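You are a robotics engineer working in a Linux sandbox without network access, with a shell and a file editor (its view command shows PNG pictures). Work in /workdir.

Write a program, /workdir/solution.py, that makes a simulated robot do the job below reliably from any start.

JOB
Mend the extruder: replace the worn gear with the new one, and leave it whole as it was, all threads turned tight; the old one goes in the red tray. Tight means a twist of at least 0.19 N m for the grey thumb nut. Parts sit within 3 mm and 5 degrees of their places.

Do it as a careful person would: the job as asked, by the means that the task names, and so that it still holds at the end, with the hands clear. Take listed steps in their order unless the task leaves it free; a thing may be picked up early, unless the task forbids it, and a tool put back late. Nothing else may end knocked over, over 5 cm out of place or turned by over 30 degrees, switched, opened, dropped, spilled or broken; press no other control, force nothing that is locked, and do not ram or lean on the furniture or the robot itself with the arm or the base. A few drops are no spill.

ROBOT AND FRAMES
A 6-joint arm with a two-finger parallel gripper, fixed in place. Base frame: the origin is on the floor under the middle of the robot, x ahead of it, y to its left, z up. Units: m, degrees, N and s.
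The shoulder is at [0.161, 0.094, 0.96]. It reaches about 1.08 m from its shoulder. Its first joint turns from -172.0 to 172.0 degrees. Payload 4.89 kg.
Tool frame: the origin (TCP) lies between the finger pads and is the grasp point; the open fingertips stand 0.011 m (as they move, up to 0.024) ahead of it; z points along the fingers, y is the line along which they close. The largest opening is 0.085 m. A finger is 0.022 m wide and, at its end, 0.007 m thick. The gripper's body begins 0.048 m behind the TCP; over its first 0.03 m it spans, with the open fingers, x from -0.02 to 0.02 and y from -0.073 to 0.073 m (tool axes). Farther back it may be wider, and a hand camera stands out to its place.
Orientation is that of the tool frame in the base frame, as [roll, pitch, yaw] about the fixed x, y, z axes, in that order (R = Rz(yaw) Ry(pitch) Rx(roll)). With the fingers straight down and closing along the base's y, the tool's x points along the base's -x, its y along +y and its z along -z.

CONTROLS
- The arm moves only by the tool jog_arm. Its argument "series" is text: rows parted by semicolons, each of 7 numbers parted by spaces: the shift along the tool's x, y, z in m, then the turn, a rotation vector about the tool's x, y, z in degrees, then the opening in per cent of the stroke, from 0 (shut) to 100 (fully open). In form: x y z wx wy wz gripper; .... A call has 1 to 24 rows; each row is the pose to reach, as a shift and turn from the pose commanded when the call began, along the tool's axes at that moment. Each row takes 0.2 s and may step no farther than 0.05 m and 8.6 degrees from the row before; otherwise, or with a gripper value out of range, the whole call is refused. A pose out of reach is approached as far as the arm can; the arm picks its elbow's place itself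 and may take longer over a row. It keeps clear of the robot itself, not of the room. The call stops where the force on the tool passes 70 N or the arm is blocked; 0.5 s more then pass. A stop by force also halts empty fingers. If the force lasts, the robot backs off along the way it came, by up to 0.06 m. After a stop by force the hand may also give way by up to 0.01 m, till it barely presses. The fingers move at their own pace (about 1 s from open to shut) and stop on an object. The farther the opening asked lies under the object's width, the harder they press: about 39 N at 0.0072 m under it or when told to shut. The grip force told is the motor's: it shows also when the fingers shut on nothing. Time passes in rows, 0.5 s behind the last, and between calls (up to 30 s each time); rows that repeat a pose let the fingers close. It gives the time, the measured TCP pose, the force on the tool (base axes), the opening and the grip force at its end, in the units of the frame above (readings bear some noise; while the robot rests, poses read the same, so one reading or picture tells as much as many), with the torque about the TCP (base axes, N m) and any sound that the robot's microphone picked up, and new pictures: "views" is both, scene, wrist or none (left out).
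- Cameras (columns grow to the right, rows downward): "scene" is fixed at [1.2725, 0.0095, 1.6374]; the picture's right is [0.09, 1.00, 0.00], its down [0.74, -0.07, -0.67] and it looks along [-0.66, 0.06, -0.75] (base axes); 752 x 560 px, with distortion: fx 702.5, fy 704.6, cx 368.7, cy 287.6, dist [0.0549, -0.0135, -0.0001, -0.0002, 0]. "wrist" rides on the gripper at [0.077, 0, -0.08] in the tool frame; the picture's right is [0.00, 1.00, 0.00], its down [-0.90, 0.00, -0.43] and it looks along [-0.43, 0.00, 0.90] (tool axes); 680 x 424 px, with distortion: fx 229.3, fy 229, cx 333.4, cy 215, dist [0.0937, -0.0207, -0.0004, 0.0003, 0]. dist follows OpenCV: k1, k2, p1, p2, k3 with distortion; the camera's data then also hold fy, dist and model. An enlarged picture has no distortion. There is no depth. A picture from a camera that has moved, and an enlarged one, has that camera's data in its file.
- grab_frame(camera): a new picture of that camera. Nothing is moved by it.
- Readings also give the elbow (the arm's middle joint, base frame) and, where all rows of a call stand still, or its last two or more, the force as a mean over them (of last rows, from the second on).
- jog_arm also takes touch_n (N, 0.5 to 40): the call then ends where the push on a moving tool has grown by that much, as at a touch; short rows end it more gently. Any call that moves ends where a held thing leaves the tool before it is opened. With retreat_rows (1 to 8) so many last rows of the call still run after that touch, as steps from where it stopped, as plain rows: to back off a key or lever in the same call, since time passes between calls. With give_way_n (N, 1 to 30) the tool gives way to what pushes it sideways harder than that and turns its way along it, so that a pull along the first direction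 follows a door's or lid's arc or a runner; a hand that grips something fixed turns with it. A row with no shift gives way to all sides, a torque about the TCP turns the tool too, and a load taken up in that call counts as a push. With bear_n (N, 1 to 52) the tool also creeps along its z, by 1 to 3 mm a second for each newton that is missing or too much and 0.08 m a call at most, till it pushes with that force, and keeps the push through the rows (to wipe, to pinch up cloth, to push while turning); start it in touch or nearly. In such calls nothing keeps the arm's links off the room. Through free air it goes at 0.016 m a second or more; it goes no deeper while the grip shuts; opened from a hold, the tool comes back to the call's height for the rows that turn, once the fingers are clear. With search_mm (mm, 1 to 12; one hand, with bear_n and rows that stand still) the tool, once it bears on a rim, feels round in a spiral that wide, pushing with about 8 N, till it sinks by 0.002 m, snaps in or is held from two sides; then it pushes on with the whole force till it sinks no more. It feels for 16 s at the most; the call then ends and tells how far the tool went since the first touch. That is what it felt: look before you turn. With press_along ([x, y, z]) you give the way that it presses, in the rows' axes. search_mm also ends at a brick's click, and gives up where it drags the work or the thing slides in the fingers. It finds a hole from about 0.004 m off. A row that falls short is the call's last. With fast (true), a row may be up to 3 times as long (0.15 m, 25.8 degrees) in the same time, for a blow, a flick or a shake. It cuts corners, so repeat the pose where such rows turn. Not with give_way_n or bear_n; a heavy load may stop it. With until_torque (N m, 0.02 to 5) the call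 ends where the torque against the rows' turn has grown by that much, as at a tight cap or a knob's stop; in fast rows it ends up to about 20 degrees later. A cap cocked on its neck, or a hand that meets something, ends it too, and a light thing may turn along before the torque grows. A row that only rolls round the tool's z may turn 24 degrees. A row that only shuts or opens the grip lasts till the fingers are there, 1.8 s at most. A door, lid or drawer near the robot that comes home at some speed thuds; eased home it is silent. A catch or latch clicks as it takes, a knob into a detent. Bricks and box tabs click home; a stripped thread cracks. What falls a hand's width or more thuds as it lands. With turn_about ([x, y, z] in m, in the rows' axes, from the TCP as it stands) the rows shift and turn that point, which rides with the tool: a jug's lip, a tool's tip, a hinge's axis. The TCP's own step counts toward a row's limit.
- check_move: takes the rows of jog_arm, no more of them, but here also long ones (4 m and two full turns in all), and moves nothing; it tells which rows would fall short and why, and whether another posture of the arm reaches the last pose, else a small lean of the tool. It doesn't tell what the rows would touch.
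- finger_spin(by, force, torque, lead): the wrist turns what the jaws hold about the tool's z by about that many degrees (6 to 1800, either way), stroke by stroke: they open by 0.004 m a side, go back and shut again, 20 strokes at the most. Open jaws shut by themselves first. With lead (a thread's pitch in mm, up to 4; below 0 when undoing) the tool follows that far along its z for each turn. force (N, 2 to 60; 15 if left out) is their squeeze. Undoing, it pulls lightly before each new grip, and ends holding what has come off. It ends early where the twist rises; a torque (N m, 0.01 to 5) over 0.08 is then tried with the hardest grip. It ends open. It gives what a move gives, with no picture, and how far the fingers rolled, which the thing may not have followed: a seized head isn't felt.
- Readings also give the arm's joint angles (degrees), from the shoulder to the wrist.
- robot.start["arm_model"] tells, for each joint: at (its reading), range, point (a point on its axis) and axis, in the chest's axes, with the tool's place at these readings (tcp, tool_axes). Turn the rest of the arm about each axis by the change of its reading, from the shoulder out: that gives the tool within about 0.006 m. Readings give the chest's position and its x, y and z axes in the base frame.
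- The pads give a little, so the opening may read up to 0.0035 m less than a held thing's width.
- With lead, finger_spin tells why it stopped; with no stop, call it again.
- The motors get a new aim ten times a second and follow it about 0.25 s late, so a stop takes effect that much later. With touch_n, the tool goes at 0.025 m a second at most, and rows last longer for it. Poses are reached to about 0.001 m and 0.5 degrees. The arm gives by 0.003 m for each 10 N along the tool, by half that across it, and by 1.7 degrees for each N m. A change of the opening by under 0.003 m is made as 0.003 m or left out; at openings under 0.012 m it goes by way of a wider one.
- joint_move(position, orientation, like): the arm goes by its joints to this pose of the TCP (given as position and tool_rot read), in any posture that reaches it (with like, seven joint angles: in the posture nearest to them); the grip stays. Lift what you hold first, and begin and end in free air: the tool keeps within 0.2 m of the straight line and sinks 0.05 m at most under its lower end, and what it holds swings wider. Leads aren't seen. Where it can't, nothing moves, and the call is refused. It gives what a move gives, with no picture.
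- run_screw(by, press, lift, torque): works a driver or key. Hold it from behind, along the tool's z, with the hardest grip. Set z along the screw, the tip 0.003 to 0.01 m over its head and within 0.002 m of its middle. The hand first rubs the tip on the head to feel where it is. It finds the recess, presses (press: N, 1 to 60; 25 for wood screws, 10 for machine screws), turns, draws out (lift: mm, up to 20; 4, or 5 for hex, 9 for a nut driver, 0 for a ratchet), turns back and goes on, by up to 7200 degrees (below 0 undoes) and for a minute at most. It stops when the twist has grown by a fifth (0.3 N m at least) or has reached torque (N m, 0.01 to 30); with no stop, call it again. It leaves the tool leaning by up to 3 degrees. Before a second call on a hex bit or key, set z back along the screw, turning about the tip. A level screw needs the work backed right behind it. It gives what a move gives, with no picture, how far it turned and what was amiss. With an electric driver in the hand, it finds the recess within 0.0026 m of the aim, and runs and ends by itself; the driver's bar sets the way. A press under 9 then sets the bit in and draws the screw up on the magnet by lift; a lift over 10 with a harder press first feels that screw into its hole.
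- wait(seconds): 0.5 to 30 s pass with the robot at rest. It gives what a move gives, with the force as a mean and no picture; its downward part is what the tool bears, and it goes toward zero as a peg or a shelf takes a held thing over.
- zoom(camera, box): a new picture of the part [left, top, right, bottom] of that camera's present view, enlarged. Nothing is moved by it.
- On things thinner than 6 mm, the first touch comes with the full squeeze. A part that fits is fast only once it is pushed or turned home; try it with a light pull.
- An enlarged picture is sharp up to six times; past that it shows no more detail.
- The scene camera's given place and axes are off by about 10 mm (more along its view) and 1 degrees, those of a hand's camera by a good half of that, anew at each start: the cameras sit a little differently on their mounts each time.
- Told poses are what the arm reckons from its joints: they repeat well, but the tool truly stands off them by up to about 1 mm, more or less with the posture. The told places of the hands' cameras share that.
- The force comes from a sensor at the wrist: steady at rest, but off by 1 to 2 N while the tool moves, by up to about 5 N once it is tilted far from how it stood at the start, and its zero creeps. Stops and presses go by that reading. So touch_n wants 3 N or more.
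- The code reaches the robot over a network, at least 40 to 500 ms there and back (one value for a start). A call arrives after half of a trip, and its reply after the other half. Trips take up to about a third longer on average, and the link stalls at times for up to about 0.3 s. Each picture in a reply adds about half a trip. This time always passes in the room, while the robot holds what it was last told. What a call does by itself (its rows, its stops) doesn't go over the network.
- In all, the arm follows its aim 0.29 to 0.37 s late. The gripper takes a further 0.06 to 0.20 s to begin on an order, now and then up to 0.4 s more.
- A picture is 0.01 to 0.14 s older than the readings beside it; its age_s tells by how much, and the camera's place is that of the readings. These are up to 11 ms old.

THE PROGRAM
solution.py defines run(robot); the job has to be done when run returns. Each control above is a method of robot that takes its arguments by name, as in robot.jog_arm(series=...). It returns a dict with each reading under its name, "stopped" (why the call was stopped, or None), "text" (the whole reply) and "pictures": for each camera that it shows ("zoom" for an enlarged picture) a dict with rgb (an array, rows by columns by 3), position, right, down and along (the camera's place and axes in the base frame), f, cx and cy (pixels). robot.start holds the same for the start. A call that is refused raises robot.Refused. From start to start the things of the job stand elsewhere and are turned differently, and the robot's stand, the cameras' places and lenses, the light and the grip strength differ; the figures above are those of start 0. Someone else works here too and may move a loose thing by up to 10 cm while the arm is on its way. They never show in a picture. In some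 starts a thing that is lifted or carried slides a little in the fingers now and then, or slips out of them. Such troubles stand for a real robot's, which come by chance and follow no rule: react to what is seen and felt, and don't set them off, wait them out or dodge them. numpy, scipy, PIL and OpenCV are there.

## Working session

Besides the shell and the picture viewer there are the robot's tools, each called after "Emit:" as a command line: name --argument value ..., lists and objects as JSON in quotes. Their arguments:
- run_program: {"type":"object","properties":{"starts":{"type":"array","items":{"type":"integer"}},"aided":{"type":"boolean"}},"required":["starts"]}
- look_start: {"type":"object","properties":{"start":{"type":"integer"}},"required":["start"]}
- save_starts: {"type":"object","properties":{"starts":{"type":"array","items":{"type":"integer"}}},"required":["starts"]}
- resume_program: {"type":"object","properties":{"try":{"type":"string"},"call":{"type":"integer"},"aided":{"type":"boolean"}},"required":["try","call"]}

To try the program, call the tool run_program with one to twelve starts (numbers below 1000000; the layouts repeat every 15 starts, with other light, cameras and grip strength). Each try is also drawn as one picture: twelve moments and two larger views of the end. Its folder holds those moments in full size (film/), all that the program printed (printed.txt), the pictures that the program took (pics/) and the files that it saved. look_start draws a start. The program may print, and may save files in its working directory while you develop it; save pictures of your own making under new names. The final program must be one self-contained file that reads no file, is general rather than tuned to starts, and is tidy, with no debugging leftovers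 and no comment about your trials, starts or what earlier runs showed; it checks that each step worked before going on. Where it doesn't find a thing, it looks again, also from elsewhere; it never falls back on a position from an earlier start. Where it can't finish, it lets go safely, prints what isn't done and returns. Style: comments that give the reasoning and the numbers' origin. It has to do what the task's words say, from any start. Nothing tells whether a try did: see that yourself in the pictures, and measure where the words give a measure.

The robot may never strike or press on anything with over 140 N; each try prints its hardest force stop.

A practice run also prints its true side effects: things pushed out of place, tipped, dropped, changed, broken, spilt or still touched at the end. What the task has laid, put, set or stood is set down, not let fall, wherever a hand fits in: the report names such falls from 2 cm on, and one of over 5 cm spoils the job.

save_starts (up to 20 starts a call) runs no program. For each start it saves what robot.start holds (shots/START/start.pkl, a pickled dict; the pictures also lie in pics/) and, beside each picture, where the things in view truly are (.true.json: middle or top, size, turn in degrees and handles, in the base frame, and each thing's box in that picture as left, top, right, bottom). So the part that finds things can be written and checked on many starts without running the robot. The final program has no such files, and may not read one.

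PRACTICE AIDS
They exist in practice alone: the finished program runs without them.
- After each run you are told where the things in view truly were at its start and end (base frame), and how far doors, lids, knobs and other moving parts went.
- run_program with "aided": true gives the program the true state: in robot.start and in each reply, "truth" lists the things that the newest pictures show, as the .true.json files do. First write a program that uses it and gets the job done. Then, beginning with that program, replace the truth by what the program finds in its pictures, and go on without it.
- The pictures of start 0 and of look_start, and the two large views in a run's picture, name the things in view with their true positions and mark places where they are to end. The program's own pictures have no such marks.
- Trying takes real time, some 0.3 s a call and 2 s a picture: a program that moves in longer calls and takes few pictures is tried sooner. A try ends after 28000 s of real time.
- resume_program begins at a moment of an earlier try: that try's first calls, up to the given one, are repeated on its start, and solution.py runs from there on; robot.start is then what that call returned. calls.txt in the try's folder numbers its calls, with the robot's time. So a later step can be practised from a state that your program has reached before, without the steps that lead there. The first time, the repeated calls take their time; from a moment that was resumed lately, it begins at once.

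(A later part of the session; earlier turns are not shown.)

View /workdir/pics/a.png

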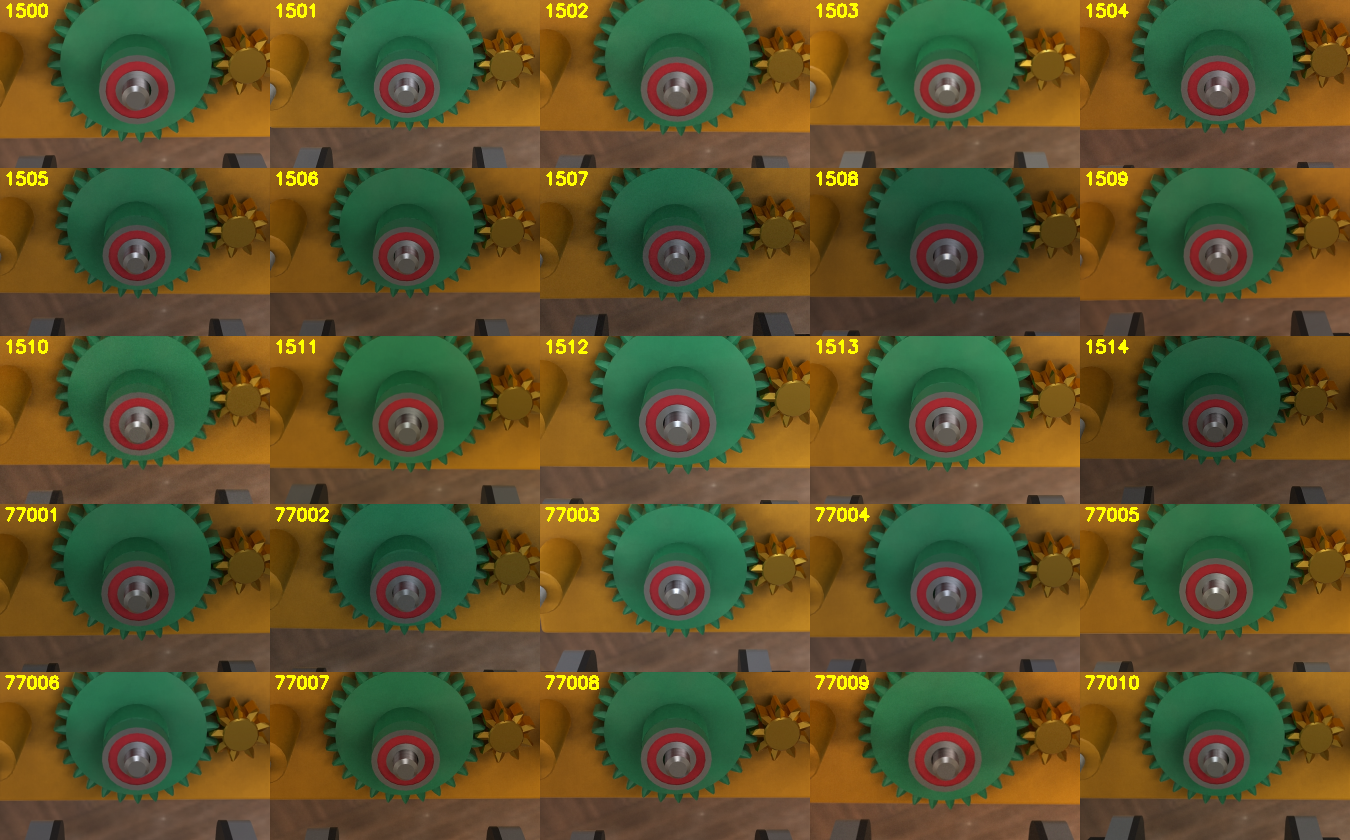

